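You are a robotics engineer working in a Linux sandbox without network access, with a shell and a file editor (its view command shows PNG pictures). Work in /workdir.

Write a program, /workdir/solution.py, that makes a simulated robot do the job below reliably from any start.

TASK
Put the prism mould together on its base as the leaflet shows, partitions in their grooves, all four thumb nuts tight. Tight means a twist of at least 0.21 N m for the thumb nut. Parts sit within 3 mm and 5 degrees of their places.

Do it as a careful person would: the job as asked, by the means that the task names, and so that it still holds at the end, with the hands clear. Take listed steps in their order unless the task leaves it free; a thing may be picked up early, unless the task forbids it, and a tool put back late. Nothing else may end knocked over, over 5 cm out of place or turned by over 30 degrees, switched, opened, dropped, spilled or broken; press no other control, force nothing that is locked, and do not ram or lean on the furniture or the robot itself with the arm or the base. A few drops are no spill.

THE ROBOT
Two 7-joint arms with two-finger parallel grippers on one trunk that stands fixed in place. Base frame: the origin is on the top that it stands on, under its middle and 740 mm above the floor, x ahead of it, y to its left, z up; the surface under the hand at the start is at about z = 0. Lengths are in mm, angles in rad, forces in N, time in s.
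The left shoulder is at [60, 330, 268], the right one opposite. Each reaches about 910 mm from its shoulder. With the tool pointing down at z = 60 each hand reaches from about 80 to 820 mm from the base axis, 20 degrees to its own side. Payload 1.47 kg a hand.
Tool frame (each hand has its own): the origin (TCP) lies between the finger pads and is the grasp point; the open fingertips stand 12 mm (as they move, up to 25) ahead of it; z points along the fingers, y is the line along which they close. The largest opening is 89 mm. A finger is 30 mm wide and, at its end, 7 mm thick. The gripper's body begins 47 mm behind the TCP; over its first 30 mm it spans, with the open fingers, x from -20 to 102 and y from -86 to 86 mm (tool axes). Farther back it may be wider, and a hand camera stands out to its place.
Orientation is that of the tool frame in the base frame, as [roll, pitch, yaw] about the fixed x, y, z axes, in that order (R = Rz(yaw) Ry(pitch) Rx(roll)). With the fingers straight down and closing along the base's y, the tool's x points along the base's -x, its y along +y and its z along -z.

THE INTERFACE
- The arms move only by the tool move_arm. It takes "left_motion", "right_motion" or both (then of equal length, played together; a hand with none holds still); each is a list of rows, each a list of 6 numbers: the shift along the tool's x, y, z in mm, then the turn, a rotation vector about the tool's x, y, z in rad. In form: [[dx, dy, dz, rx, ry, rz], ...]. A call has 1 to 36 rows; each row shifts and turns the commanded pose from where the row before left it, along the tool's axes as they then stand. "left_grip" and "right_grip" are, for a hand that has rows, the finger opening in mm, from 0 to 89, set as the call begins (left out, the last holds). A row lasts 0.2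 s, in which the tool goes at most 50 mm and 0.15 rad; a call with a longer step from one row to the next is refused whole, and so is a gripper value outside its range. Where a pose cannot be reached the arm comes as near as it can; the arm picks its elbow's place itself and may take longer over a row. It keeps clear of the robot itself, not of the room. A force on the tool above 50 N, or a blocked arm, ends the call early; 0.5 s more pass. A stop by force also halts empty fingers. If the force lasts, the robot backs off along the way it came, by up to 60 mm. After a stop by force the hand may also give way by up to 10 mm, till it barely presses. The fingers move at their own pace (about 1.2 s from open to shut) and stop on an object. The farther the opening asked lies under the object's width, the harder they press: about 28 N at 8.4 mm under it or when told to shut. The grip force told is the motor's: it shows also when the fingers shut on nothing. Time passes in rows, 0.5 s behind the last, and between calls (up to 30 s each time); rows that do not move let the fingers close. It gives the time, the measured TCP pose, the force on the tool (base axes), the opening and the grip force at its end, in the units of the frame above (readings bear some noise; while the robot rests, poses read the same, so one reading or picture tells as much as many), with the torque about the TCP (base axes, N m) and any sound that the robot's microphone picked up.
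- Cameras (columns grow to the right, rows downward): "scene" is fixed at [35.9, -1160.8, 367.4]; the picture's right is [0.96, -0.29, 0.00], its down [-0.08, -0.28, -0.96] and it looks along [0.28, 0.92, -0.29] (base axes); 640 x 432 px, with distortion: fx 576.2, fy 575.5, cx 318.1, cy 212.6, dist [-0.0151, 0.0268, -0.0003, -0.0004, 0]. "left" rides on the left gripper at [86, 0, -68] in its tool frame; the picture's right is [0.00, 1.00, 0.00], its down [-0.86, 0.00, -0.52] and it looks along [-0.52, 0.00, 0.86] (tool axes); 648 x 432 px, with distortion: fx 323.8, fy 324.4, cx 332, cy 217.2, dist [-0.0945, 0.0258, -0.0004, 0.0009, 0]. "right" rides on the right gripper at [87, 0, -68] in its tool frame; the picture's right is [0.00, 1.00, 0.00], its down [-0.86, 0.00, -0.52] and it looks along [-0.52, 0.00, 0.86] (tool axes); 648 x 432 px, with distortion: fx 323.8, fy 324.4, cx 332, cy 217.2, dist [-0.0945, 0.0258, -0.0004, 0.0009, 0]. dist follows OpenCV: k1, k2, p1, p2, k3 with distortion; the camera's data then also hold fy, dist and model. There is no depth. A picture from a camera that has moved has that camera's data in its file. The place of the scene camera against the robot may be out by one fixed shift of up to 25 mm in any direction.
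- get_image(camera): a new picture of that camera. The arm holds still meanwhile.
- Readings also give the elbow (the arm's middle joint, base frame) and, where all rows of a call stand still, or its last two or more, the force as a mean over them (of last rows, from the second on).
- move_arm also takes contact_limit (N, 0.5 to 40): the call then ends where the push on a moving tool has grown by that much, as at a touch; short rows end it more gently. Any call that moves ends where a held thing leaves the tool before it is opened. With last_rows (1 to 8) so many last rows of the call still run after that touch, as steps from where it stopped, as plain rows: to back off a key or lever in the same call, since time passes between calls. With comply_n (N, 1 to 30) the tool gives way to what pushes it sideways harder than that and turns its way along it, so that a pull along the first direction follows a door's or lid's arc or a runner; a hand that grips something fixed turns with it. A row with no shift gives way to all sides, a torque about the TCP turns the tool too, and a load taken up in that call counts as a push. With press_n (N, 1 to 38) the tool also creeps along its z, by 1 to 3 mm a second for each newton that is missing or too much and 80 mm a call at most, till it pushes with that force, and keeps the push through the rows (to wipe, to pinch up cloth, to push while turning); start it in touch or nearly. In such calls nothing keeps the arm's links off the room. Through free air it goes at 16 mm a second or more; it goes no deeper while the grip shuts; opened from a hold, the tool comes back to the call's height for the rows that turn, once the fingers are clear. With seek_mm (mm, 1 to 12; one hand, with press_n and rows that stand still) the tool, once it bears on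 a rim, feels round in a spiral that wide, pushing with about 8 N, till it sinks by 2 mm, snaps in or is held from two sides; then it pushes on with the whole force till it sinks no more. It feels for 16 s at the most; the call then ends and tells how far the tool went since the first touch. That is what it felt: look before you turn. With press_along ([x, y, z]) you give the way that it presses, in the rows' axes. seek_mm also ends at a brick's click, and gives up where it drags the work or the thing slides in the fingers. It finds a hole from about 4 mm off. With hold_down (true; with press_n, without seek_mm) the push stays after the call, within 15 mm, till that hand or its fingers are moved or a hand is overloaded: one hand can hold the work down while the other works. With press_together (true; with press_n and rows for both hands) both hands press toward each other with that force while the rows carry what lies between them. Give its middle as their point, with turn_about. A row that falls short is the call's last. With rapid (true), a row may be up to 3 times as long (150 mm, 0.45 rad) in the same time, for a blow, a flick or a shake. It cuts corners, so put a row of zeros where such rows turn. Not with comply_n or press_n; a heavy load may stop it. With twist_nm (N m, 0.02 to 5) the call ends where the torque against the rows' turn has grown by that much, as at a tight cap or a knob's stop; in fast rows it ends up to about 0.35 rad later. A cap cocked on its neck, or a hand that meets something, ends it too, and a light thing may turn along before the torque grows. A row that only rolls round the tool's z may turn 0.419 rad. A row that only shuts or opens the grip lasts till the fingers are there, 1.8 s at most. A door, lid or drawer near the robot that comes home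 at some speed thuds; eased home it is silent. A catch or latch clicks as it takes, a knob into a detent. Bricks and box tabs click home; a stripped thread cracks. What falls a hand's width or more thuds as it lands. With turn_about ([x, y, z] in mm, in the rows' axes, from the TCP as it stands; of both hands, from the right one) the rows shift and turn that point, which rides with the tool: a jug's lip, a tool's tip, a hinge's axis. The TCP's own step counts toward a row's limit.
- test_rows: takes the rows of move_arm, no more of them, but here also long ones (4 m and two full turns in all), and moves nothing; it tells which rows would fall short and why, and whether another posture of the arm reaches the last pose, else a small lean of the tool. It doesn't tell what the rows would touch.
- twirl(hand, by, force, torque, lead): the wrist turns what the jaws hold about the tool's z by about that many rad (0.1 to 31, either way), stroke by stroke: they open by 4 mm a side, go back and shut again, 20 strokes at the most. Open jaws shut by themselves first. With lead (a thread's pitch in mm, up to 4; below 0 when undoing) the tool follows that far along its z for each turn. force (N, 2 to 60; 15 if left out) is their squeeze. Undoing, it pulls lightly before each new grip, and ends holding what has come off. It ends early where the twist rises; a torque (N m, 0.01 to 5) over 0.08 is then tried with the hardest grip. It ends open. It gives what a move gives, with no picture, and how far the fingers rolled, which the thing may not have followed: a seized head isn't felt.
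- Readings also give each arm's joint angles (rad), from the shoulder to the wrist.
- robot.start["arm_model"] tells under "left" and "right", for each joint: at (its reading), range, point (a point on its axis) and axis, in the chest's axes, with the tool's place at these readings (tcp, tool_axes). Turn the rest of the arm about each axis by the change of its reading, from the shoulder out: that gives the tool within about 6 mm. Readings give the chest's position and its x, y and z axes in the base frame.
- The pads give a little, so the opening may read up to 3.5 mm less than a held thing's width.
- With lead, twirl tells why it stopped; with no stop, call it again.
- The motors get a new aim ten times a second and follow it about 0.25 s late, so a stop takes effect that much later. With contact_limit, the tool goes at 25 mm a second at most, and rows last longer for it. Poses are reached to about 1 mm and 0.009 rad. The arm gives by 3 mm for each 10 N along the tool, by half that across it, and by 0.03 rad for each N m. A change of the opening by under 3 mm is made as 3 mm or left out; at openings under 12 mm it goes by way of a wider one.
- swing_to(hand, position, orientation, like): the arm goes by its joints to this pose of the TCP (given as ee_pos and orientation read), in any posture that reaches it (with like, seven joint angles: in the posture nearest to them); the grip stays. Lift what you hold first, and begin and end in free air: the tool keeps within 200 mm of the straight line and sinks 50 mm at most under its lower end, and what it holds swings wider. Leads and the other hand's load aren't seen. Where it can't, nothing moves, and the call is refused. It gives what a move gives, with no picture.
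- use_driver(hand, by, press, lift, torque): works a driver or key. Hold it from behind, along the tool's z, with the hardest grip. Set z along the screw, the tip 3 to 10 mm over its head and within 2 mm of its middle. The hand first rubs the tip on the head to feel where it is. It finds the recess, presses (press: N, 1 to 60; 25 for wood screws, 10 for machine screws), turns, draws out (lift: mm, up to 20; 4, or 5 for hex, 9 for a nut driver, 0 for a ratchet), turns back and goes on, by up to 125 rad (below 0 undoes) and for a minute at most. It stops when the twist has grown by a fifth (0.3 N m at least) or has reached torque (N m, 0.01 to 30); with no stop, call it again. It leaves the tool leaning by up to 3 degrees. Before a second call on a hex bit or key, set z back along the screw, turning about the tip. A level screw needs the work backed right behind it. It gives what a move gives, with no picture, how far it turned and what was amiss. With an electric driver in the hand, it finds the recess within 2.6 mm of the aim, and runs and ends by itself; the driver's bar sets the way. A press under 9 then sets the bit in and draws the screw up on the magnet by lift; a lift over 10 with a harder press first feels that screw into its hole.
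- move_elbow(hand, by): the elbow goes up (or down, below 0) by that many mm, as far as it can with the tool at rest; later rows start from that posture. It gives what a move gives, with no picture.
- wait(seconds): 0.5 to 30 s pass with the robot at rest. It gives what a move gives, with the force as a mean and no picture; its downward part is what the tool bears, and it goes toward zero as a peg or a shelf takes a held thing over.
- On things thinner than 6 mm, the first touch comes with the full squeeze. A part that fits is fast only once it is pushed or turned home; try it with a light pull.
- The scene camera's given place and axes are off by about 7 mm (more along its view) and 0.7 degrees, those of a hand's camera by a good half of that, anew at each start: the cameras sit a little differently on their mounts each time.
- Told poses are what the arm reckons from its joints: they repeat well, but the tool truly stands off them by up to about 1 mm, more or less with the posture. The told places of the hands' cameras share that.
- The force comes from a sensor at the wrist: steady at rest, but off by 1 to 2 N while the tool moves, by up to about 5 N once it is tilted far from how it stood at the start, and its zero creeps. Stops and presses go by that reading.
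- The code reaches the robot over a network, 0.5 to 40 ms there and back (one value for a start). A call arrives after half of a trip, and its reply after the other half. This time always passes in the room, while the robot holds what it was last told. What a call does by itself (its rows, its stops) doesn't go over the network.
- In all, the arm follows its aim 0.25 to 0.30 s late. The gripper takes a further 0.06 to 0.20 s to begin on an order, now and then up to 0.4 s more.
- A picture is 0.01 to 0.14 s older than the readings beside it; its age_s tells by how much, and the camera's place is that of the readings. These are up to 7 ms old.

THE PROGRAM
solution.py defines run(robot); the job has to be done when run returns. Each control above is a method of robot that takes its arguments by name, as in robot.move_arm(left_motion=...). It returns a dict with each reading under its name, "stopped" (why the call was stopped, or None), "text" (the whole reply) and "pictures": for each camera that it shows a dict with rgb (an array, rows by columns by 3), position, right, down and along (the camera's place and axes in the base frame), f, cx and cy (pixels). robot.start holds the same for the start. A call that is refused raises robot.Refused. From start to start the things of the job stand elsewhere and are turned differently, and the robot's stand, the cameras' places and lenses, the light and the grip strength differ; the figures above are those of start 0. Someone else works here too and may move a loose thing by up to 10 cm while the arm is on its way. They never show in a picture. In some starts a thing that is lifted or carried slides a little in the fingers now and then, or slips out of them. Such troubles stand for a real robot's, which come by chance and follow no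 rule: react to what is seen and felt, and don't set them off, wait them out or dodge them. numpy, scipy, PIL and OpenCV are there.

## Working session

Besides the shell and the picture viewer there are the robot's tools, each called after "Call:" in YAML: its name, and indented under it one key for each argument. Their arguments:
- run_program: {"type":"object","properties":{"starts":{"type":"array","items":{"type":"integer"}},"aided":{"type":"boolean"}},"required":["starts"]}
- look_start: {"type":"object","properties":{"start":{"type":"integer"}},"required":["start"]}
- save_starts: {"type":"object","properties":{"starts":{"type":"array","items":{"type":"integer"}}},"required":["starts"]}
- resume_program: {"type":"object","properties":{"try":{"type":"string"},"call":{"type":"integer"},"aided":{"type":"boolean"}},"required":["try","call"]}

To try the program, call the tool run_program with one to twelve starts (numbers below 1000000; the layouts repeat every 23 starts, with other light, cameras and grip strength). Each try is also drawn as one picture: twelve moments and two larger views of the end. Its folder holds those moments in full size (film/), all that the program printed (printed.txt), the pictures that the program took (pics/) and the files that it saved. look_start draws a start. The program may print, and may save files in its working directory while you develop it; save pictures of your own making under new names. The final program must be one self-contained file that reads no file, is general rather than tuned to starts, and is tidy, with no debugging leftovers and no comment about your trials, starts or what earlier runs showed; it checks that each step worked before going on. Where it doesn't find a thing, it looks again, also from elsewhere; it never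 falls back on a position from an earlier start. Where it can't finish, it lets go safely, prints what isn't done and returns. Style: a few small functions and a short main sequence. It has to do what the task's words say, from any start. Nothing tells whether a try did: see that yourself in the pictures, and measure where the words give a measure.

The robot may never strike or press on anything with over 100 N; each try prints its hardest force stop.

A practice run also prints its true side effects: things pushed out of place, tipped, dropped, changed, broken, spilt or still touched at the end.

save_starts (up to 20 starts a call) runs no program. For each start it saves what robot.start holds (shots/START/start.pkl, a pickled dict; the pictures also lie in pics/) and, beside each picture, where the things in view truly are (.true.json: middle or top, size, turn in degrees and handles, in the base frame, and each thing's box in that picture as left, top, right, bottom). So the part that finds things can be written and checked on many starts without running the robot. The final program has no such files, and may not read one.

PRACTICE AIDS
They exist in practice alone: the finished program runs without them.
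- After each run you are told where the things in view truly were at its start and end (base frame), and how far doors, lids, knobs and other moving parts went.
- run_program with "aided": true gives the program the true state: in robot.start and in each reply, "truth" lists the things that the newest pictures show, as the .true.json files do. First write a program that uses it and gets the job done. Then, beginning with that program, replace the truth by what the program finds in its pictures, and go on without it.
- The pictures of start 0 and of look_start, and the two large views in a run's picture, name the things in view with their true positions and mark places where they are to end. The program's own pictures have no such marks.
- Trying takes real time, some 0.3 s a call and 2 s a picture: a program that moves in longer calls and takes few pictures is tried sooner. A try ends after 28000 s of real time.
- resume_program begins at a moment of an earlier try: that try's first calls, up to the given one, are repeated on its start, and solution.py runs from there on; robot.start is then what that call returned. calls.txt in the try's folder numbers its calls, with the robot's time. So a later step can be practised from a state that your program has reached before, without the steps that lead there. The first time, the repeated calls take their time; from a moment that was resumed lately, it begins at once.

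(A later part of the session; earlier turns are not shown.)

Call:
run_program:
  starts: [12,2,10,15,16,18,19,21,22,3]

```text
start 12: the program ran to its end; ended at 1232 s after 788 calls; force stops 0; side effects: none; picture: runs/027_start12/film.png
truly, at the start (base frame, mm): grooved end plate middle [101.0, -111.0, 20.0], turned -83.0 degrees; grooved end plate middle [190.0, -74.0, 20.0], turned 86.0 degrees; mould partition middle [470.0, -16.0, 20.0], turned -71.0 degrees; mould partition middle [413.0, -90.0, 20.0], turned -82.0 degrees; mould partition middle [357.0, -136.0, 20.0], turned -87.0 degrees; mould partition middle [334.0, -192.0, 20.0], turned -83.0 degrees; filling hopper middle [322.0, -642.0, 13.0], turned -91.0 degrees; spacer sleeve middle [479.0, -613.0, 13.0], turned -81.0 degrees; spacer sleeve middle [558.0, -620.0, 13.0], turned -107.0 degrees; spacer sleeve middle [503.0, -686.0, 13.0], turned -81.0 degrees; spacer sleeve middle [457.0, -655.0, 13.0], turned -103.0 degrees; thumb nut middle [167.0, -556.0, 8.0], turned -76.0 degrees; thumb nut middle [76.0, -567.0, 8.0], turned -113.0 degrees; thumb nut middle [178.0, -653.0, 8.0], turned -102.0 degrees; thumb nut middle [107.0, -690.0, 8.0], turned -64.0 degrees; tie bolt middle [360.0, 293.0, 98.0], turned -90.0 degrees
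truly, at the end (base frame, mm): grooved end plate middle [396.0, -370.0, 35.0], turned 90.0 degrees; grooved end plate middle [223.0, -370.0, 35.0], turned -90.0 degrees; mould partition middle [310.0, -294.0, 35.0], turned -90.0 degrees; mould partition middle [310.0, -345.0, 35.0], turned -90.0 degrees; mould partition middle [309.0, -395.0, 35.0], turned -90.0 degrees; mould partition middle [309.0, -445.0, 35.0], turned -90.0 degrees; filling hopper middle [309.0, -369.0, 68.0], turned -90.0 degrees; spacer sleeve middle [224.0, -466.0, 74.0], turned -81.0 degrees; spacer sleeve middle [396.0, -467.0, 74.0], turned -81.0 degrees; spacer sleeve middle [396.0, -275.0, 74.0], turned 89.0 degrees; spacer sleeve middle [225.0, -274.0, 74.0], turned -68.0 degrees; thumb nut middle [224.0, -274.0, 95.0], turned -25.0 degrees; thumb nut middle [224.0, -466.0, 95.0], turned -86.0 degrees; thumb nut middle [178.0, -653.0, 8.0], turned -102.0 degrees; thumb nut middle [107.0, -690.0, 8.0], turned -64.0 degrees; mould base middle [310.0, -370.0, 51.0], turned -90.0 degrees
the partition slipped out of the fingers
the hopper is not where it was
the sleeve slipped out of the fingers
the right hand didn't get there (None)
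the right hand didn't get there (None)
the right hand didn't get there (None)
GAVE UP could not tighten the thumb nut
real 1937 s

start 2: the program ran to its end; ended at 683 s after 427 calls; force stops 0; side effects: none; picture: runs/027_start2/film.png
truly, at the start (base frame, mm): grooved end plate middle [176.0, -68.0, 20.0], turned -88.0 degrees; grooved end plate middle [226.0, -47.0, 20.0], turned 86.0 degrees; mould partition middle [399.0, 56.0, 20.0], turned -99.0 degrees; mould partition middle [392.0, -26.0, 20.0], turned -86.0 degrees; mould partition middle [349.0, -102.0, 20.0], turned -87.0 degrees; mould partition middle [369.0, -159.0, 20.0], turned -97.0 degrees; filling hopper middle [334.0, -591.0, 13.0], turned -85.0 degrees; spacer sleeve middle [483.0, -507.0, 13.0], turned -97.0 degrees; spacer sleeve middle [521.0, -519.0, 13.0], turned -96.0 degrees; spacer sleeve middle [504.0, -676.0, 13.0], turned -117.0 degrees; spacer sleeve middle [531.0, -588.0, 13.0], turned -71.0 degrees; thumb nut middle [165.0, -450.0, 8.0], turned -104.0 degrees; thumb nut middle [120.0, -548.0, 8.0], turned -107.0 degrees; thumb nut middle [184.0, -628.0, 8.0], turned -90.0 degrees; thumb nut middle [151.0, -709.0, 8.0], turned -95.0 degrees; leaflet middle [568.0, -267.0, 133.0], turned -91.0 degrees
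truly, at the end (base frame, mm): grooved end plate middle [224.0, -320.0, 35.0], turned -90.0 degrees; grooved end plate middle [396.0, -319.0, 35.0], turned 90.0 degrees; mould partition middle [310.0, -244.0, 35.0], turned -90.0 degrees; mould partition middle [310.0, -294.0, 35.0], turned -90.0 degrees; mould partition middle [310.0, -344.0, 35.0], turned -90.0 degrees; mould partition middle [309.0, -394.0, 35.0], turned 90.0 degrees; filling hopper middle [310.0, -320.0, 68.0], turned -90.0 degrees; spacer sleeve middle [224.0, -225.0, 74.0], turned -37.0 degrees; spacer sleeve middle [224.0, -417.0, 74.0], turned -96.0 degrees; thumb nut middle [224.0, -224.0, 99.0], turned -3.0 degrees; thumb nut middle [120.0, -548.0, 8.0], turned -107.0 degrees; thumb nut middle [184.0, -628.0, 8.0], turned -90.0 degrees; thumb nut middle [151.0, -709.0, 8.0], turned -95.0 degrees; mould base middle [310.0, -320.0, 51.0], turned -90.0 degrees; leaflet middle [568.0, -267.0, 133.0], turned -91.0 degrees; tie bolt middle [360.0, 343.0, 98.0], turned -90.0 degrees
the partition slipped out of the fingers
the right hand didn't get there (None)
the right hand didn't get there (None)
the right hand didn't get there (None)
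GAVE UP could not tighten the thumb nut
real 1085 s

start 10: the program ran to its end; ended at 685 s after 431 calls; force stops 0; side effects: none; picture: runs/027_start10/film.png
truly, at the start (base frame, mm): grooved end plate middle [90.0, -177.0, 20.0], turned -59.0 degrees; grooved end plate middle [241.0, -65.0, 20.0], turned 81.0 degrees; mould partition middle [387.0, -43.0, 20.0], turned -95.0 degrees; mould partition middle [368.0, -93.0, 20.0], turned -97.0 degrees; mould partition middle [367.0, -142.0, 20.0], turned -93.0 degrees; mould partition middle [361.0, -212.0, 20.0], turned -96.0 degrees; filling hopper middle [330.0, -681.0, 13.0], turned -92.0 degrees; spacer sleeve middle [400.0, -531.0, 13.0], turned -94.0 degrees; spacer sleeve middle [471.0, -653.0, 13.0], turned -76.0 degrees; spacer sleeve middle [515.0, -670.0, 13.0], turned -99.0 degrees; spacer sleeve middle [553.0, -605.0, 13.0], turned -100.0 degrees; thumb nut middle [142.0, -556.0, 8.0], turned -125.0 degrees; thumb nut middle [194.0, -527.0, 8.0], turned -94.0 degrees; thumb nut middle [67.0, -592.0, 8.0], turned -79.0 degrees; thumb nut middle [80.0, -672.0, 8.0], turned -74.0 degrees; tie bolt middle [480.0, 293.0, 98.0], turned -90.0 degrees
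truly, at the end (base frame, mm): grooved end plate middle [396.0, -369.0, 35.0], turned 90.0 degrees; grooved end plate middle [223.0, -370.0, 35.0], turned -90.0 degrees; mould partition middle [310.0, -295.0, 35.0], turned -90.0 degrees; mould partition middle [310.0, -345.0, 35.0], turned -90.0 degrees; mould partition middle [309.0, -395.0, 35.0], turned 90.0 degrees; mould partition middle [310.0, -445.0, 35.0], turned 90.0 degrees; filling hopper middle [309.0, -370.0, 68.0], turned -90.0 degrees; spacer sleeve middle [224.0, -275.0, 74.0], turned -64.0 degrees; spacer sleeve middle [225.0, -466.0, 74.0], turned 20.0 degrees; spacer sleeve middle [396.0, -467.0, 74.0], turned -98.0 degrees; spacer sleeve middle [395.0, -274.0, 74.0], turned 49.0 degrees; thumb nut middle [142.0, -556.0, 8.0], turned -125.0 degrees; thumb nut middle [224.0, -274.0, 98.0], turned 123.0 degrees; thumb nut middle [67.0, -592.0, 8.0], turned -79.0 degrees; thumb nut middle [80.0, -672.0, 8.0], turned -74.0 degrees; mould base middle [310.0, -370.0, 51.0], turned -90.0 degrees
the right hand didn't get there (None)
the right hand didn't get there (None)
the right hand didn't get there (None)
GAVE UP could not tighten the thumb nut
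real 1043 s

start 15: the program ran to its end; ended at 1115 s after 702 calls; force stops 0; side effects: none; picture: runs/027_start15/film.png
truly, at the start (base frame, mm): grooved end plate middle [158.0, -188.0, 20.0], turned -84.0 degrees; grooved end plate middle [228.0, -63.0, 20.0], turned 76.0 degrees; mould partition middle [412.0, -23.0, 20.0], turned -86.0 degrees; mould partition middle [408.0, -79.0, 20.0], turned -92.0 degrees; mould partition middle [384.0, -147.0, 20.0], turned -86.0 degrees; mould partition middle [310.0, -201.0, 20.0], turned -98.0 degrees; filling hopper middle [332.0, -626.0, 13.0], turned -94.0 degrees; spacer sleeve middle [471.0, -590.0, 13.0], turned -96.0 degrees; spacer sleeve middle [510.0, -659.0, 13.0], turned -80.0 degrees; spacer sleeve middle [561.0, -638.0, 13.0], turned -87.0 degrees; spacer sleeve middle [515.0, -597.0, 13.0], turned -62.0 degrees; thumb nut middle [168.0, -474.0, 8.0], turned -102.0 degrees; thumb nut middle [90.0, -545.0, 8.0], turned -74.0 degrees; thumb nut middle [159.0, -630.0, 8.0], turned -77.0 degrees; thumb nut middle [117.0, -715.0, 8.0], turned -99.0 degrees; tie bolt middle [360.0, 293.0, 98.0], turned -90.0 degrees
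truly, at the end (base frame, mm): grooved end plate middle [224.0, -370.0, 35.0], turned -90.0 degrees; grooved end plate middle [287.0, -386.0, 35.0], turned -89.0 degrees; mould partition middle [412.0, -23.0, 20.0], turned -86.0 degrees; mould partition middle [408.0, -79.0, 20.0], turned -92.0 degrees; mould partition middle [384.0, -147.0, 20.0], turned -86.0 degrees; mould partition middle [310.0, -201.0, 20.0], turned -98.0 degrees; filling hopper middle [332.0, -626.0, 13.0], turned -94.0 degrees; spacer sleeve middle [471.0, -590.0, 13.0], turned -96.0 degrees; spacer sleeve middle [510.0, -659.0, 13.0], turned -80.0 degrees; spacer sleeve middle [561.0, -638.0, 13.0], turned -87.0 degrees; spacer sleeve middle [515.0, -597.0, 13.0], turned -62.0 degrees; thumb nut middle [168.0, -474.0, 8.0], turned -102.0 degrees; thumb nut middle [90.0, -545.0, 8.0], turned -74.0 degrees; thumb nut middle [159.0, -630.0, 8.0], turned -77.0 degrees; thumb nut middle [117.0, -715.0, 8.0], turned -99.0 degrees; mould base middle [310.0, -370.0, 51.0], turned -90.0 degrees
the end plate slipped out of the fingers
no end plate is seen
no end plate is seen
no end plate is seen
no end plate is seen
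no end plate is seen
no end plate is seen
no end plate is seen
no end plate is seen
no end plate is seen
no end plate is seen
no end plate is seen
no end plate is seen
GAVE UP could not put the end plate in its place
real 1340 s

start 16: the program ran to its end; ended at 1354 s after 770 calls; force stops 0; side effects: none; picture: runs/027_start16/film.png
truly, at the start (base frame, mm): mould partition middle [388.0, 4.0, 20.0], turned -84.0 degrees; mould partition middle [376.0, -79.0, 20.0], turned -102.0 degrees; mould partition middle [374.0, -143.0, 20.0], turned -88.0 degrees; mould partition middle [330.0, -218.0, 20.0], turned -93.0 degrees; filling hopper middle [333.0, -680.0, 13.0], turned -86.0 degrees; spacer sleeve middle [382.0, -540.0, 13.0], turned -102.0 degrees; spacer sleeve middle [507.0, -666.0, 13.0], turned -125.0 degrees; spacer sleeve middle [482.0, -738.0, 13.0], turned -77.0 degrees; spacer sleeve middle [468.0, -658.0, 13.0], turned -104.0 degrees; thumb nut middle [155.0, -452.0, 8.0], turned -118.0 degrees; thumb nut middle [84.0, -550.0, 8.0], turned -116.0 degrees; thumb nut middle [177.0, -595.0, 8.0], turned -102.0 degrees; thumb nut middle [71.0, -657.0, 8.0], turned -56.0 degrees; leaflet middle [579.0, -350.0, 133.0], turned -90.0 degrees; tie bolt middle [480.0, 293.0, 98.0], turned -90.0 degrees; tie bolt middle [420.0, 293.0, 98.0], turned -90.0 degrees
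truly, at the end (base frame, mm): grooved end plate middle [396.0, -371.0, 35.0], turned 90.0 degrees; grooved end plate middle [224.0, -370.0, 35.0], turned -90.0 degrees; mould partition middle [310.0, -295.0, 35.0], turned -90.0 degrees; mould partition middle [309.0, -346.0, 35.0], turned -90.0 degrees; mould partition middle [310.0, -396.0, 35.0], turned -90.0 degrees; mould partition middle [311.0, -446.0, 35.0], turned -90.0 degrees; filling hopper middle [310.0, -371.0, 68.0], turned -90.0 degrees; spacer sleeve middle [224.0, -275.0, 74.0], turned -72.0 degrees; spacer sleeve middle [396.0, -467.0, 74.0], turned -126.0 degrees; spacer sleeve middle [397.0, -274.0, 74.0], turned -29.0 degrees; spacer sleeve middle [225.0, -466.0, 74.0], turned -45.0 degrees; thumb nut middle [396.0, -466.0, 95.0], turned -60.0 degrees; thumb nut middle [224.0, -466.0, 95.0], turned -60.0 degrees; thumb nut middle [224.0, -274.0, 95.0], turned -10.0 degrees; thumb nut middle [396.0, -274.0, 95.0], turned 28.0 degrees; leaflet middle [579.0, -350.0, 133.0], turned -90.0 degrees
the partition sits badly in the fingers
the thumb nut slipped out of the fingers
DONE
real 2270 s

start 18: the program ran to its end; ended at 1197 s after 768 calls; force stops 0; side effects: none; picture: runs/027_start18/film.png
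truly, at the start (base frame, mm): mould partition middle [327.0, 1.0, 20.0], turned -74.0 degrees; mould partition middle [375.0, -60.0, 20.0], turned -94.0 degrees; mould partition middle [367.0, -142.0, 20.0], turned -89.0 degrees; mould partition middle [272.0, -182.0, 20.0], turned -88.0 degrees; filling hopper middle [319.0, -633.0, 13.0], turned -92.0 degrees; spacer sleeve middle [445.0, -618.0, 13.0], turned -87.0 degrees; spacer sleeve middle [517.0, -649.0, 13.0], turned -75.0 degrees; spacer sleeve middle [491.0, -729.0, 13.0], turned -63.0 degrees; spacer sleeve middle [467.0, -685.0, 13.0], turned -93.0 degrees; thumb nut middle [116.0, -548.0, 8.0], turned -91.0 degrees; thumb nut middle [175.0, -568.0, 8.0], turned -85.0 degrees; thumb nut middle [106.0, -605.0, 8.0], turned -109.0 degrees; thumb nut middle [220.0, -776.0, 8.0], turned -86.0 degrees; tie bolt middle [480.0, 293.0, 98.0], turned -90.0 degrees; tie bolt middle [420.0, 293.0, 98.0], turned -90.0 degrees; tie bolt middle [360.0, 293.0, 98.0], turned -90.0 degrees
truly, at the end (base frame, mm): grooved end plate middle [397.0, -370.0, 35.0], turned 90.0 degrees; grooved end plate middle [224.0, -370.0, 35.0], turned -90.0 degrees; mould partition middle [310.0, -295.0, 35.0], turned -90.0 degrees; mould partition middle [310.0, -345.0, 35.0], turned -90.0 degrees; mould partition middle [310.0, -394.0, 35.0], turned -90.0 degrees; mould partition middle [311.0, -445.0, 35.0], turned -90.0 degrees; filling hopper middle [309.0, -370.0, 68.0], turned -90.0 degrees; spacer sleeve middle [224.0, -275.0, 74.0], turned 34.0 degrees; spacer sleeve middle [396.0, -466.0, 74.0], turned -38.0 degrees; spacer sleeve middle [397.0, -274.0, 74.0], turned -4.0 degrees; spacer sleeve middle [225.0, -466.0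, 74.0], turned -91.0 degrees; thumb nut middle [224.0, -466.0, 95.0], turned -65.0 degrees; thumb nut middle [224.0, -274.0, 95.0], turned -44.0 degrees; thumb nut middle [106.0, -605.0, 8.0], turned -109.0 degrees; thumb nut middle [220.0, -776.0, 8.0], turned -86.0 degrees; mould base middle [310.0, -370.0, 51.0], turned -90.0 degrees
the end plate slipped out of the fingers
the partition slipped out of the fingers
the hopper slipped out of the fingers
the right hand didn't get there (None)
the right hand didn't get there (None)
GAVE UP could not tighten the thumb nut
real 1991 s

start 19: the program ran to its end; ended at 867 s after 555 calls; force stops 0; side effects: pm nut0 is still touched; picture: runs/027_start19/film.png
truly, at the start (base frame, mm): grooved end plate middle [97.0, -158.0, 20.0], turned -63.0 degrees; grooved end plate middle [191.0, -132.0, 20.0], turned 92.0 degrees; mould partition middle [343.0, -32.0, 20.0], turned -99.0 degrees; mould partition middle [429.0, -91.0, 20.0], turned -81.0 degrees; mould partition middle [365.0, -227.0, 20.0], turned -87.0 degrees; mould partition middle [305.0, -168.0, 20.0], turned -88.0 degrees; filling hopper middle [328.0, -645.0, 13.0], turned -86.0 degrees; spacer sleeve middle [460.0, -604.0, 13.0], turned -93.0 degrees; spacer sleeve middle [466.0, -650.0, 13.0], turned -95.0 degrees; spacer sleeve middle [547.0, -653.0, 13.0], turned -116.0 degrees; spacer sleeve middle [498.0, -611.0, 13.0], turned -93.0 degrees; thumb nut middle [147.0, -456.0, 8.0], turned -87.0 degrees; thumb nut middle [145.0, -563.0, 8.0], turned -82.0 degrees; thumb nut middle [76.0, -579.0, 8.0], turned -55.0 degrees; thumb nut middle [175.0, -693.0, 8.0], turned -113.0 degrees; tie bolt middle [480.0, 293.0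, 98.0], turned -90.0 degrees
truly, at the end (base frame, mm): grooved end plate middle [397.0, -370.0, 35.0], turned 90.0 degrees; grooved end plate middle [224.0, -370.0, 35.0], turned -90.0 degrees; mould partition middle [309.0, -295.0, 35.0], turned -90.0 degrees; mould partition middle [309.0, -345.0, 35.0], turned -90.0 degrees; mould partition middle [311.0, -444.0, 35.0], turned -90.0 degrees; mould partition middle [310.0, -395.0, 35.0], turned -90.0 degrees; filling hopper middle [310.0, -369.0, 68.0], turned -90.0 degrees; spacer sleeve middle [224.0, -273.0, 74.0], turned 2.0 degrees; spacer sleeve middle [224.0, -466.0, 74.0], turned -35.0 degrees; spacer sleeve middle [396.0, -273.0, 74.0], turned -54.0 degrees; spacer sleeve middle [397.0, -466.0, 74.0], turned -32.0 degrees; thumb nut middle [224.0, -274.0, 98.0], turned 163.0 degrees; thumb nut middle [145.0, -563.0, 8.0], turned -82.0 degrees; thumb nut middle [76.0, -579.0, 8.0], turned -55.0 degrees; thumb nut middle [175.0, -693.0, 8.0], turned -113.0 degrees; mould base middle [310.0, -370.0, 51.0], turned -90.0 degrees
the partition is not where it was
the right hand didn't get there (None)
the right hand didn't get there (None)
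the right hand didn't get there (None)
GAVE UP could not tighten the thumb nut
real 1567 s

start 21: the program ran to its end; ended at 971 s after 623 calls; force stops 0; side effects: none; picture: runs/027_start21/film.png
truly, at the start (base frame, mm): grooved end plate middle [149.0, -88.0, 20.0], turned -105.0 degrees; grooved end plate middle [240.0, -109.0, 20.0], turned 87.0 degrees; mould partition middle [483.0, -27.0, 20.0], turned -97.0 degrees; mould partition middle [433.0, -99.0, 20.0], turned -89.0 degrees; mould partition middle [355.0, -144.0, 20.0], turned -87.0 degrees; mould partition middle [377.0, -202.0, 20.0], turned -78.0 degrees; filling hopper middle [323.0, -648.0, 13.0], turned -92.0 degrees; spacer sleeve middle [473.0, -612.0, 13.0], turned -85.0 degrees; spacer sleeve middle [463.0, -667.0, 13.0], turned -84.0 degrees; spacer sleeve middle [508.0, -731.0, 13.0], turned -77.0 degrees; spacer sleeve middle [523.0, -600.0, 13.0], turned -92.0 degrees; thumb nut middle [179.0, -554.0, 8.0], turned -95.0 degrees; thumb nut middle [108.0, -567.0, 8.0], turned -88.0 degrees; thumb nut middle [105.0, -637.0, 8.0], turned -76.0 degrees; thumb nut middle [157.0, -714.0, 8.0], turned -70.0 degrees; tie bolt middle [480.0, 293.0, 98.0], turned -90.0 degrees
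truly, at the end (base frame, mm): grooved end plate middle [397.0, -370.0, 35.0], turned 90.0 degrees; grooved end plate middle [224.0, -370.0, 35.0], turned -90.0 degrees; mould partition middle [311.0, -295.0, 35.0], turned -90.0 degrees; mould partition middle [311.0, -345.0, 35.0], turned -90.0 degrees; mould partition middle [310.0, -445.0, 35.0], turned -90.0 degrees; mould partition middle [310.0, -394.0, 35.0], turned -90.0 degrees; filling hopper middle [311.0, -370.0, 68.0], turned -90.0 degrees; spacer sleeve middle [223.0, -466.0, 74.0], turned -26.0 degrees; spacer sleeve middle [223.0, -274.0, 74.0], turned -23.0 degrees; spacer sleeve middle [396.0, -274.0, 74.0], turned -45.0 degrees; spacer sleeve middle [396.0, -465.0, 74.0], turned -54.0 degrees; thumb nut middle [224.0, -274.0, 95.0], turned -16.0 degrees; thumb nut middle [224.0, -466.0, 95.0], turned -61.0 degrees; thumb nut middle [105.0, -637.0, 8.0], turned -76.0 degrees; thumb nut middle [157.0, -714.0, 8.0], turned -70.0 degrees; mould base middle [310.0, -370.0, 51.0], turned -90.0 degrees
the right hand didn't get there (None)
the right hand didn't get there (None)
the right hand didn't get there (None)
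GAVE UP could not tighten the thumb nut
real 1779 s

start 22: the program ran to its end; ended at 908 s after 568 calls; force stops 0; side effects: none; picture: runs/027_start22/film.png
truly, at the start (base frame, mm): grooved end plate middle [182.0, -69.0, 20.0], turned -104.0 degrees; grooved end plate middle [253.0, -84.0, 20.0], turned 90.0 degrees; mould partition middle [366.0, -35.0, 20.0], turned -84.0 degrees; mould partition middle [399.0, -88.0, 20.0], turned -93.0 degrees; mould partition middle [378.0, -136.0, 20.0], turned -86.0 degrees; mould partition middle [380.0, -193.0, 20.0], turned -88.0 degrees; filling hopper middle [340.0, -633.0, 13.0], turned -89.0 degrees; spacer sleeve middle [443.0, -494.0, 13.0], turned -94.0 degrees; spacer sleeve middle [473.0, -603.0, 13.0], turned -76.0 degrees; spacer sleeve middle [473.0, -727.0, 13.0], turned -55.0 degrees; spacer sleeve middle [535.0, -626.0, 13.0], turned -84.0 degrees; thumb nut middle [153.0, -524.0, 8.0], turned -85.0 degrees; thumb nut middle [87.0, -531.0, 8.0], turned -92.0 degrees; thumb nut middle [188.0, -647.0, 8.0], turned -78.0 degrees; thumb nut middle [88.0, -628.0, 8.0], turned -124.0 degrees; tie bolt middle [360.0, 293.0, 98.0], turned -90.0 degrees
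truly, at the end (base frame, mm): grooved end plate middle [396.0, -370.0, 35.0], turned 90.0 degrees; grooved end plate middle [223.0, -370.0, 35.0], turned -90.0 degrees; mould partition middle [310.0, -295.0, 35.0], turned -90.0 degrees; mould partition middle [311.0, -345.0, 35.0], turned -90.0 degrees; mould partition middle [310.0, -395.0, 35.0], turned -90.0 degrees; mould partition middle [309.0, -445.0, 35.0], turned -90.0 degrees; filling hopper middle [310.0, -371.0, 68.0], turned -90.0 degrees; spacer sleeve middle [223.0, -467.0, 74.0], turned -124.0 degrees; spacer sleeve middle [223.0, -274.0, 74.0], turned -17.0 degrees; spacer sleeve middle [396.0, -274.0, 74.0], turned 4.0 degrees; thumb nut middle [224.0, -274.0, 95.0], turned -1.0 degrees; thumb nut middle [87.0, -531.0, 8.0], turned -92.0 degrees; thumb nut middle [224.0, -466.0, 96.0], turned -117.0 degrees; thumb nut middle [88.0, -628.0, 8.0], turned -124.0 degrees; mould base middle [310.0, -370.0, 51.0], turned -90.0 degrees; leaflet middle [579.0, -350.0, 133.0], turned -90.0 degrees
the right hand didn't get there (None)
the right hand didn't get there (None)
GAVE UP could not tighten the thumb nut
real 1629 s

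start 3: the program ran to its end; ended at 993 s after 658 calls; force stops 0; side effects: none; picture: runs/027_start3/film.png
truly, at the start (base frame, mm): grooved end plate middle [137.0, -144.0, 20.0], turned -73.0 degrees; grooved end plate middle [218.0, -70.0, 20.0], turned 89.0 degrees; mould partition middle [341.0, -33.0, 20.0], turned -91.0 degrees; mould partition middle [413.0, -82.0, 20.0], turned -82.0 degrees; mould partition middle [331.0, -146.0, 20.0], turned -97.0 degrees; mould partition middle [361.0, -201.0, 20.0], turned -77.0 degrees; filling hopper middle [329.0, -618.0, 13.0], turned -94.0 degrees; spacer sleeve middle [465.0, -590.0, 13.0], turned -78.0 degrees; spacer sleeve middle [600.0, -605.0, 13.0], turned -116.0 degrees; spacer sleeve middle [570.0, -680.0, 13.0], turned -111.0 degrees; spacer sleeve middle [530.0, -656.0, 13.0], turned -75.0 degrees; thumb nut middle [174.0, -535.0, 8.0], turned -82.0 degrees; thumb nut middle [103.0, -533.0, 8.0], turned -73.0 degrees; thumb nut middle [89.0, -639.0, 8.0], turned -83.0 degrees; thumb nut middle [145.0, -749.0, 8.0], turned -89.0 degrees; tie bolt middle [480.0, 293.0, 98.0], turned -90.0 degrees
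truly, at the end (base frame, mm): grooved end plate middle [224.0, -370.0, 35.0], turned -90.0 degrees; grooved end plate middle [396.0, -370.0, 35.0], turned 90.0 degrees; mould partition middle [310.0, -346.0, 35.0], turned -90.0 degrees; mould partition middle [310.0, -295.0, 35.0], turned 90.0 degrees; mould partition middle [309.0, -395.0, 35.0], turned -90.0 degrees; mould partition middle [310.0, -446.0, 35.0], turned -90.0 degrees; filling hopper middle [310.0, -370.0, 68.0], turned -90.0 degrees; spacer sleeve middle [224.0, -275.0, 74.0], turned -20.0 degrees; spacer sleeve middle [396.0, -275.0, 74.0], turned 34.0 degrees; spacer sleeve middle [396.0, -465.0, 74.0], turned -113.0 degrees; spacer sleeve middle [224.0, -465.0, 74.0], turned 15.0 degrees; thumb nut middle [224.0, -274.0, 95.0], turned -2.0 degrees; thumb nut middle [224.0, -466.0, 100.0], turned 55.0 degrees; thumb nut middle [89.0, -639.0, 8.0], turned -83.0 degrees; thumb nut middle [145.0, -749.0, 8.0], turned -89.0 degrees; mould base middle [310.0, -370.0, 51.0], turned -90.0 degrees
the partition slipped out of the fingers
the sleeve sits badly in the fingers
the right hand didn't get there (None)
the right hand didn't get there (None)
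the right hand didn't get there (None)
the right hand didn't get there (None)
GAVE UP could not tighten the thumb nut
real 1679 s
```

```bash
cd /workdir; for s in 2 10 21 22 18; do echo == $s; n=$(grep -n "TROUBLE the right" runs/027_start$s/log.txt | head -1 | cut -d: -f1); tail -n +$((n-4)) runs/027_start$s/log.txt | cut -c1-190 | head -14; done; grep -h "snug\|stroke" runs/027_start16/log.txt | cut -c1-200
```

```text
== 2
[v67 c358] mould 0.90 D[ 0.26 -0.17 -0.21] r[0.1 0.1 0.3]
[v67 c358] placed [0.79 0.73 0.37] D[ 0.56 -0.16  0.02] r[ 0. -0.  0.]
   swing right ok [ 2.2  -0.89 -0.99  2.46  2.41 -1.35 -2.04] [ 257. -201.  210.] dev 0.03 dq 1.17 t 2.3
[v68 c364] mould 0.89 D[-0.56  0.39  0.13] r[0.  0.  2.9]
[v69 c383] TROUBLE the right hand didn't get there (None) [ 216. -230.  118.] 606.20 
   swing right ok [ 2.19 -0.89 -0.99  2.46  2.41 -1.35 -2.05] [ 258. -202.  210.] dev 0.02 dq 0.13 t 0.9
[v70 c392] mould 0.91 D[-0.05  0.1  -0.  ] r[ 0.  -0.   0.6]
[v71 c403] TROUBLE the right hand didn't get there (None) [ 219. -230.  118.] 639.70 
   swing right ok [ 2.19 -0.89 -0.99  2.45  2.41 -1.35 -2.05] [ 257. -202.  210.] dev 0.02 dq 0.09 t 0.9
[v72 c412] mould 0.91 D[ 0.12 -0.17  0.08] r[ 0.   0.  -0.3]
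[v73 c427] TROUBLE the right hand didn't get there (None) [ 216. -232.  116.] 682.80 
== 10
[v65 c358] mould 0.70 D[ 0.19  0.12 -0.16] r[-0.  -0.1  0.5]
[v65 c358] placed [0.77 0.67 0.37] D[ 1.   -0.04  0.03] r[-0.  0.  0.]
   swing right ok [ 2.06 -1.04 -0.99  2.48  2.33 -1.46 -2.15] [ 282. -253.  210.] dev 0.03 dq 0.80 t 1.7
[v66 c364] mould 0.74 D[-0.39  0.41 -1.3 ] r[-0.  -0.3  1. ]
[v67 c379] TROUBLE the right hand didn't get there (None) [ 218. -281.  119.] 590.20 
   swing right ok [ 2.06 -1.04 -0.99  2.48  2.33 -1.46 -2.15] [ 282. -254.  210.] dev 0.03 dq 0.08 t 0.9
[v68 c388] mould 0.78 D[-0.34 -0.2   0.18] r[-0.  -0.2 -0.3]
[v69 c411] TROUBLE the right hand didn't get there (None) [ 221. -280.  118.] 652.30 
   swing right ok [ 2.05 -1.03 -0.99  2.48  2.33 -1.46 -2.16] [ 283. -254.  210.] dev 0.03 dq 0.10 t 0.8
[v70 c420] mould 0.79 D[ 0.3   0.12 -0.12] r[-0.  -0.2  0.1]
[v71 c431] TROUBLE the right hand didn't get there (None) [ 218. -278.  115.] 685.30 
== 21
[v58 c306] placed [0.81 0.52 0.44] D[ 0.11 -0.04  0.03] r[ 0.1 -0.   0. ]
   swing right ok [ 0.58 -0.9  -0.1   2.56  1.12  0.36 -0.59] [ 419. -134.  508.] dev 0.01 dq 1.13 t 2.2
   swing right ok [ 2.06 -1.05 -0.99  2.48  2.33 -1.47 -2.15] [ 282. -254.  210.] dev 0.03 dq 1.82 t 2.7
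[v59 c313] mould 0.94 D[-0.41 -0.57 -0.01] r[-0.  -0.   0.8]
[v60 c336] TROUBLE the right hand didn't get there (None) [ 220. -281.  120.] 535.60 
   swing right ok [ 2.05 -1.04 -0.99  2.48  2.33 -1.46 -2.16] [ 283. -254.  210.] dev 0.04 dq 0.09 t 0.9
[v61 c345] mould 0.95 D[0.12 0.14 0.06] r[-0.  -0.  -0.2]
[v61 c381] stroke False -0.16 [0.9 2.8 0. ] [ 0.04 -0.03  0.01]
[v61 c385] stroke True -0.38 [ 0.5  0.4 -0.1] [-0.12 -0.06 -0.06]
[v61 c400] snug [0.   0.1  0.15 0.14 0.06 0.02 0.16 0.18 0.24 0.27 0.31 0.29 0.37]
#### snapshot 12 call 403 clock 657.2
   swing right ok [ 1.23 -0.97 -0.79  2.39  2.59 -1.43 -1.59] [ 262. -373.  267.] dev 0.01 dq 0.67 t 1.6
   swing right ok [ 0.18 -0.77 -1.01  2.41  2.48 -1.28 -0.98] [ 107. -567.  210.] dev 0.00 dq 1.05 t 2.1
[v61 c407] trip thumb nut [ 108. -567.   -1.] [ 224. -466.   93.] lean 0.00 cost 10.74
== 22
[v64 c412] mould 0.86 D[-0.03  0.15 -0.01] r[0.  0.  0.6]
[v64 c412] placed [0.83 0.76 0.44] D[ 0.21 -0.31  0.02] r[ 0.  -0.1 -0. ]
   swing right ok [ 0.9  -0.86 -0.99  2.45  2.43 -1.33 -0.73] [ 241. -480.  210.] dev 0.02 dq 0.21 t 1.1
[v65 c418] mould 0.88 D[ 0.17 -0.18 -0.28] r[-0.  -0.  -0.4]
[v66 c433] TROUBLE the right hand didn't get there (None) [ 226. -459.  118.] 724.00 
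   swing right ok [ 0.89 -0.84 -0.99  2.45  2.44 -1.32 -0.74] [ 241. -480.  210.] dev 0.01 dq 0.07 t 1.0
[v67 c442] mould 0.87 D[0.24 0.11 0.33] r[-0.  -0.1 -0.3]
[v67 c478] stroke True 1.38 [ 0.7 -0.4 -0.3] [ 0.1   0.07 -0.03]
[v67 c502] snug [ 0.    0.02  0.01 -0.01  0.02  0.03  0.03 -0.02  0.03 -0.04 -0.02  0.02  0.02 -0.   -0.03  0.02 -0.04  0.02 -0.02  0.01  0.02  0.02]
[v68 c568] TROUBLE the right hand didn't get there (None) [ 223. -468.  198.] 907.60 
== 18
[v96 c570] mould 0.90 D[ 0.04  0.04 -0.22] r[ 0.  -0.1  0. ]
[v96 c570] placed [0.77 0.73 0.43] D[ 0.36 -0.01  0.05] r[ 0.  -0.1 -0. ]
   swing right ok [ 0.82 -0.77 -0.98  2.43  2.49 -1.27  0.22] [ 240. -480.  210.] dev 0.03 dq 0.74 t 1.7
[v97 c576] mould 0.80 D[ 0.01 -0.51  0.12] r[-0.1  0.1 -1.9]
[v98 c587] TROUBLE the right hand didn't get there (None) [ 234. -465.  120.] 943.30 
   swing right ok [ 0.88 -0.83 -0.99  2.44  2.45 -1.31 -0.76] [ 241. -479.  210.] dev 0.02 dq 0.87 t 1.9
[v99 c596] mould 0.80 D[ 0.58  0.12 -0.31] r[-0.1  0.1 -1.5]
[v99 c608] stroke True 4.35 [-1.3  0.6  0.3] [ 0.   -0.01 -0.03]
[v99 c632] snug [0.   0.02 0.01 0.03 0.02 0.02 0.02 0.02 0.02 0.02 0.02 0.02 0.01 0.01 0.02 0.02 0.02 0.02 0.02 0.02 0.02 0.02]
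[v100 c710] TROUBLE the right hand didn't get there (None) [ 225. -466.  118.] 1081.90 
   swing right ok [ 0.82 -0.76 -0.98  2.43  2.5  -1.27  0.22] [ 242. -479.  210.] dev 0.02 dq 2.84 t 4.0
[v101 c719] mould 0.75 D[-0.47 -0.32  0.34] r[-0.1  0.1  1.2]
[v101 c755] stroke True 6.49 [-0.5  0.   0.3] [ 0.07 -0.01 -0.07]
[v101 c766] snug [0.   0.11 0.06 0.06 0.16 0.16 0.2  0.25 0.33]
[v77 c464] stroke True 0.25 [-0.4  0.4 -0.1] [ 0.01  0.11 -0.16]
[v77 c477] snug [0.   0.17 0.12 0.08 0.01 0.17 0.2  0.23 0.31 0.31 0.32]
[v82 c560] stroke False -0.04 [-2.2 -3.  -0.2] [-0.07  0.01  0.03]
[v82 c564] stroke True -0.54 [-1.8  2.6  0.8] [ 0.09 -0.14 -0.04]
[v82 c573] snug [0.   0.12 0.18 0.2  0.21 0.31 0.33]
[v87 c660] stroke True -0.49 [1.2 1.1 0. ] [-0.16  0.1   0.07]
[v87 c669] snug [0.   0.   0.16 0.17 0.25 0.27 0.35]
[v92 c753] stroke False -0.27 [-1.7  3.3 -0.2] [0.01 0.06 0.03]
[v92 c757] stroke True -0.79 [ 2.1 -1.2 -0.1] [-0.02  0.04 -0.09]
[v92 c767] snug [0.   0.09 0.11 0.15 0.22 0.28 0.29 0.39]
```

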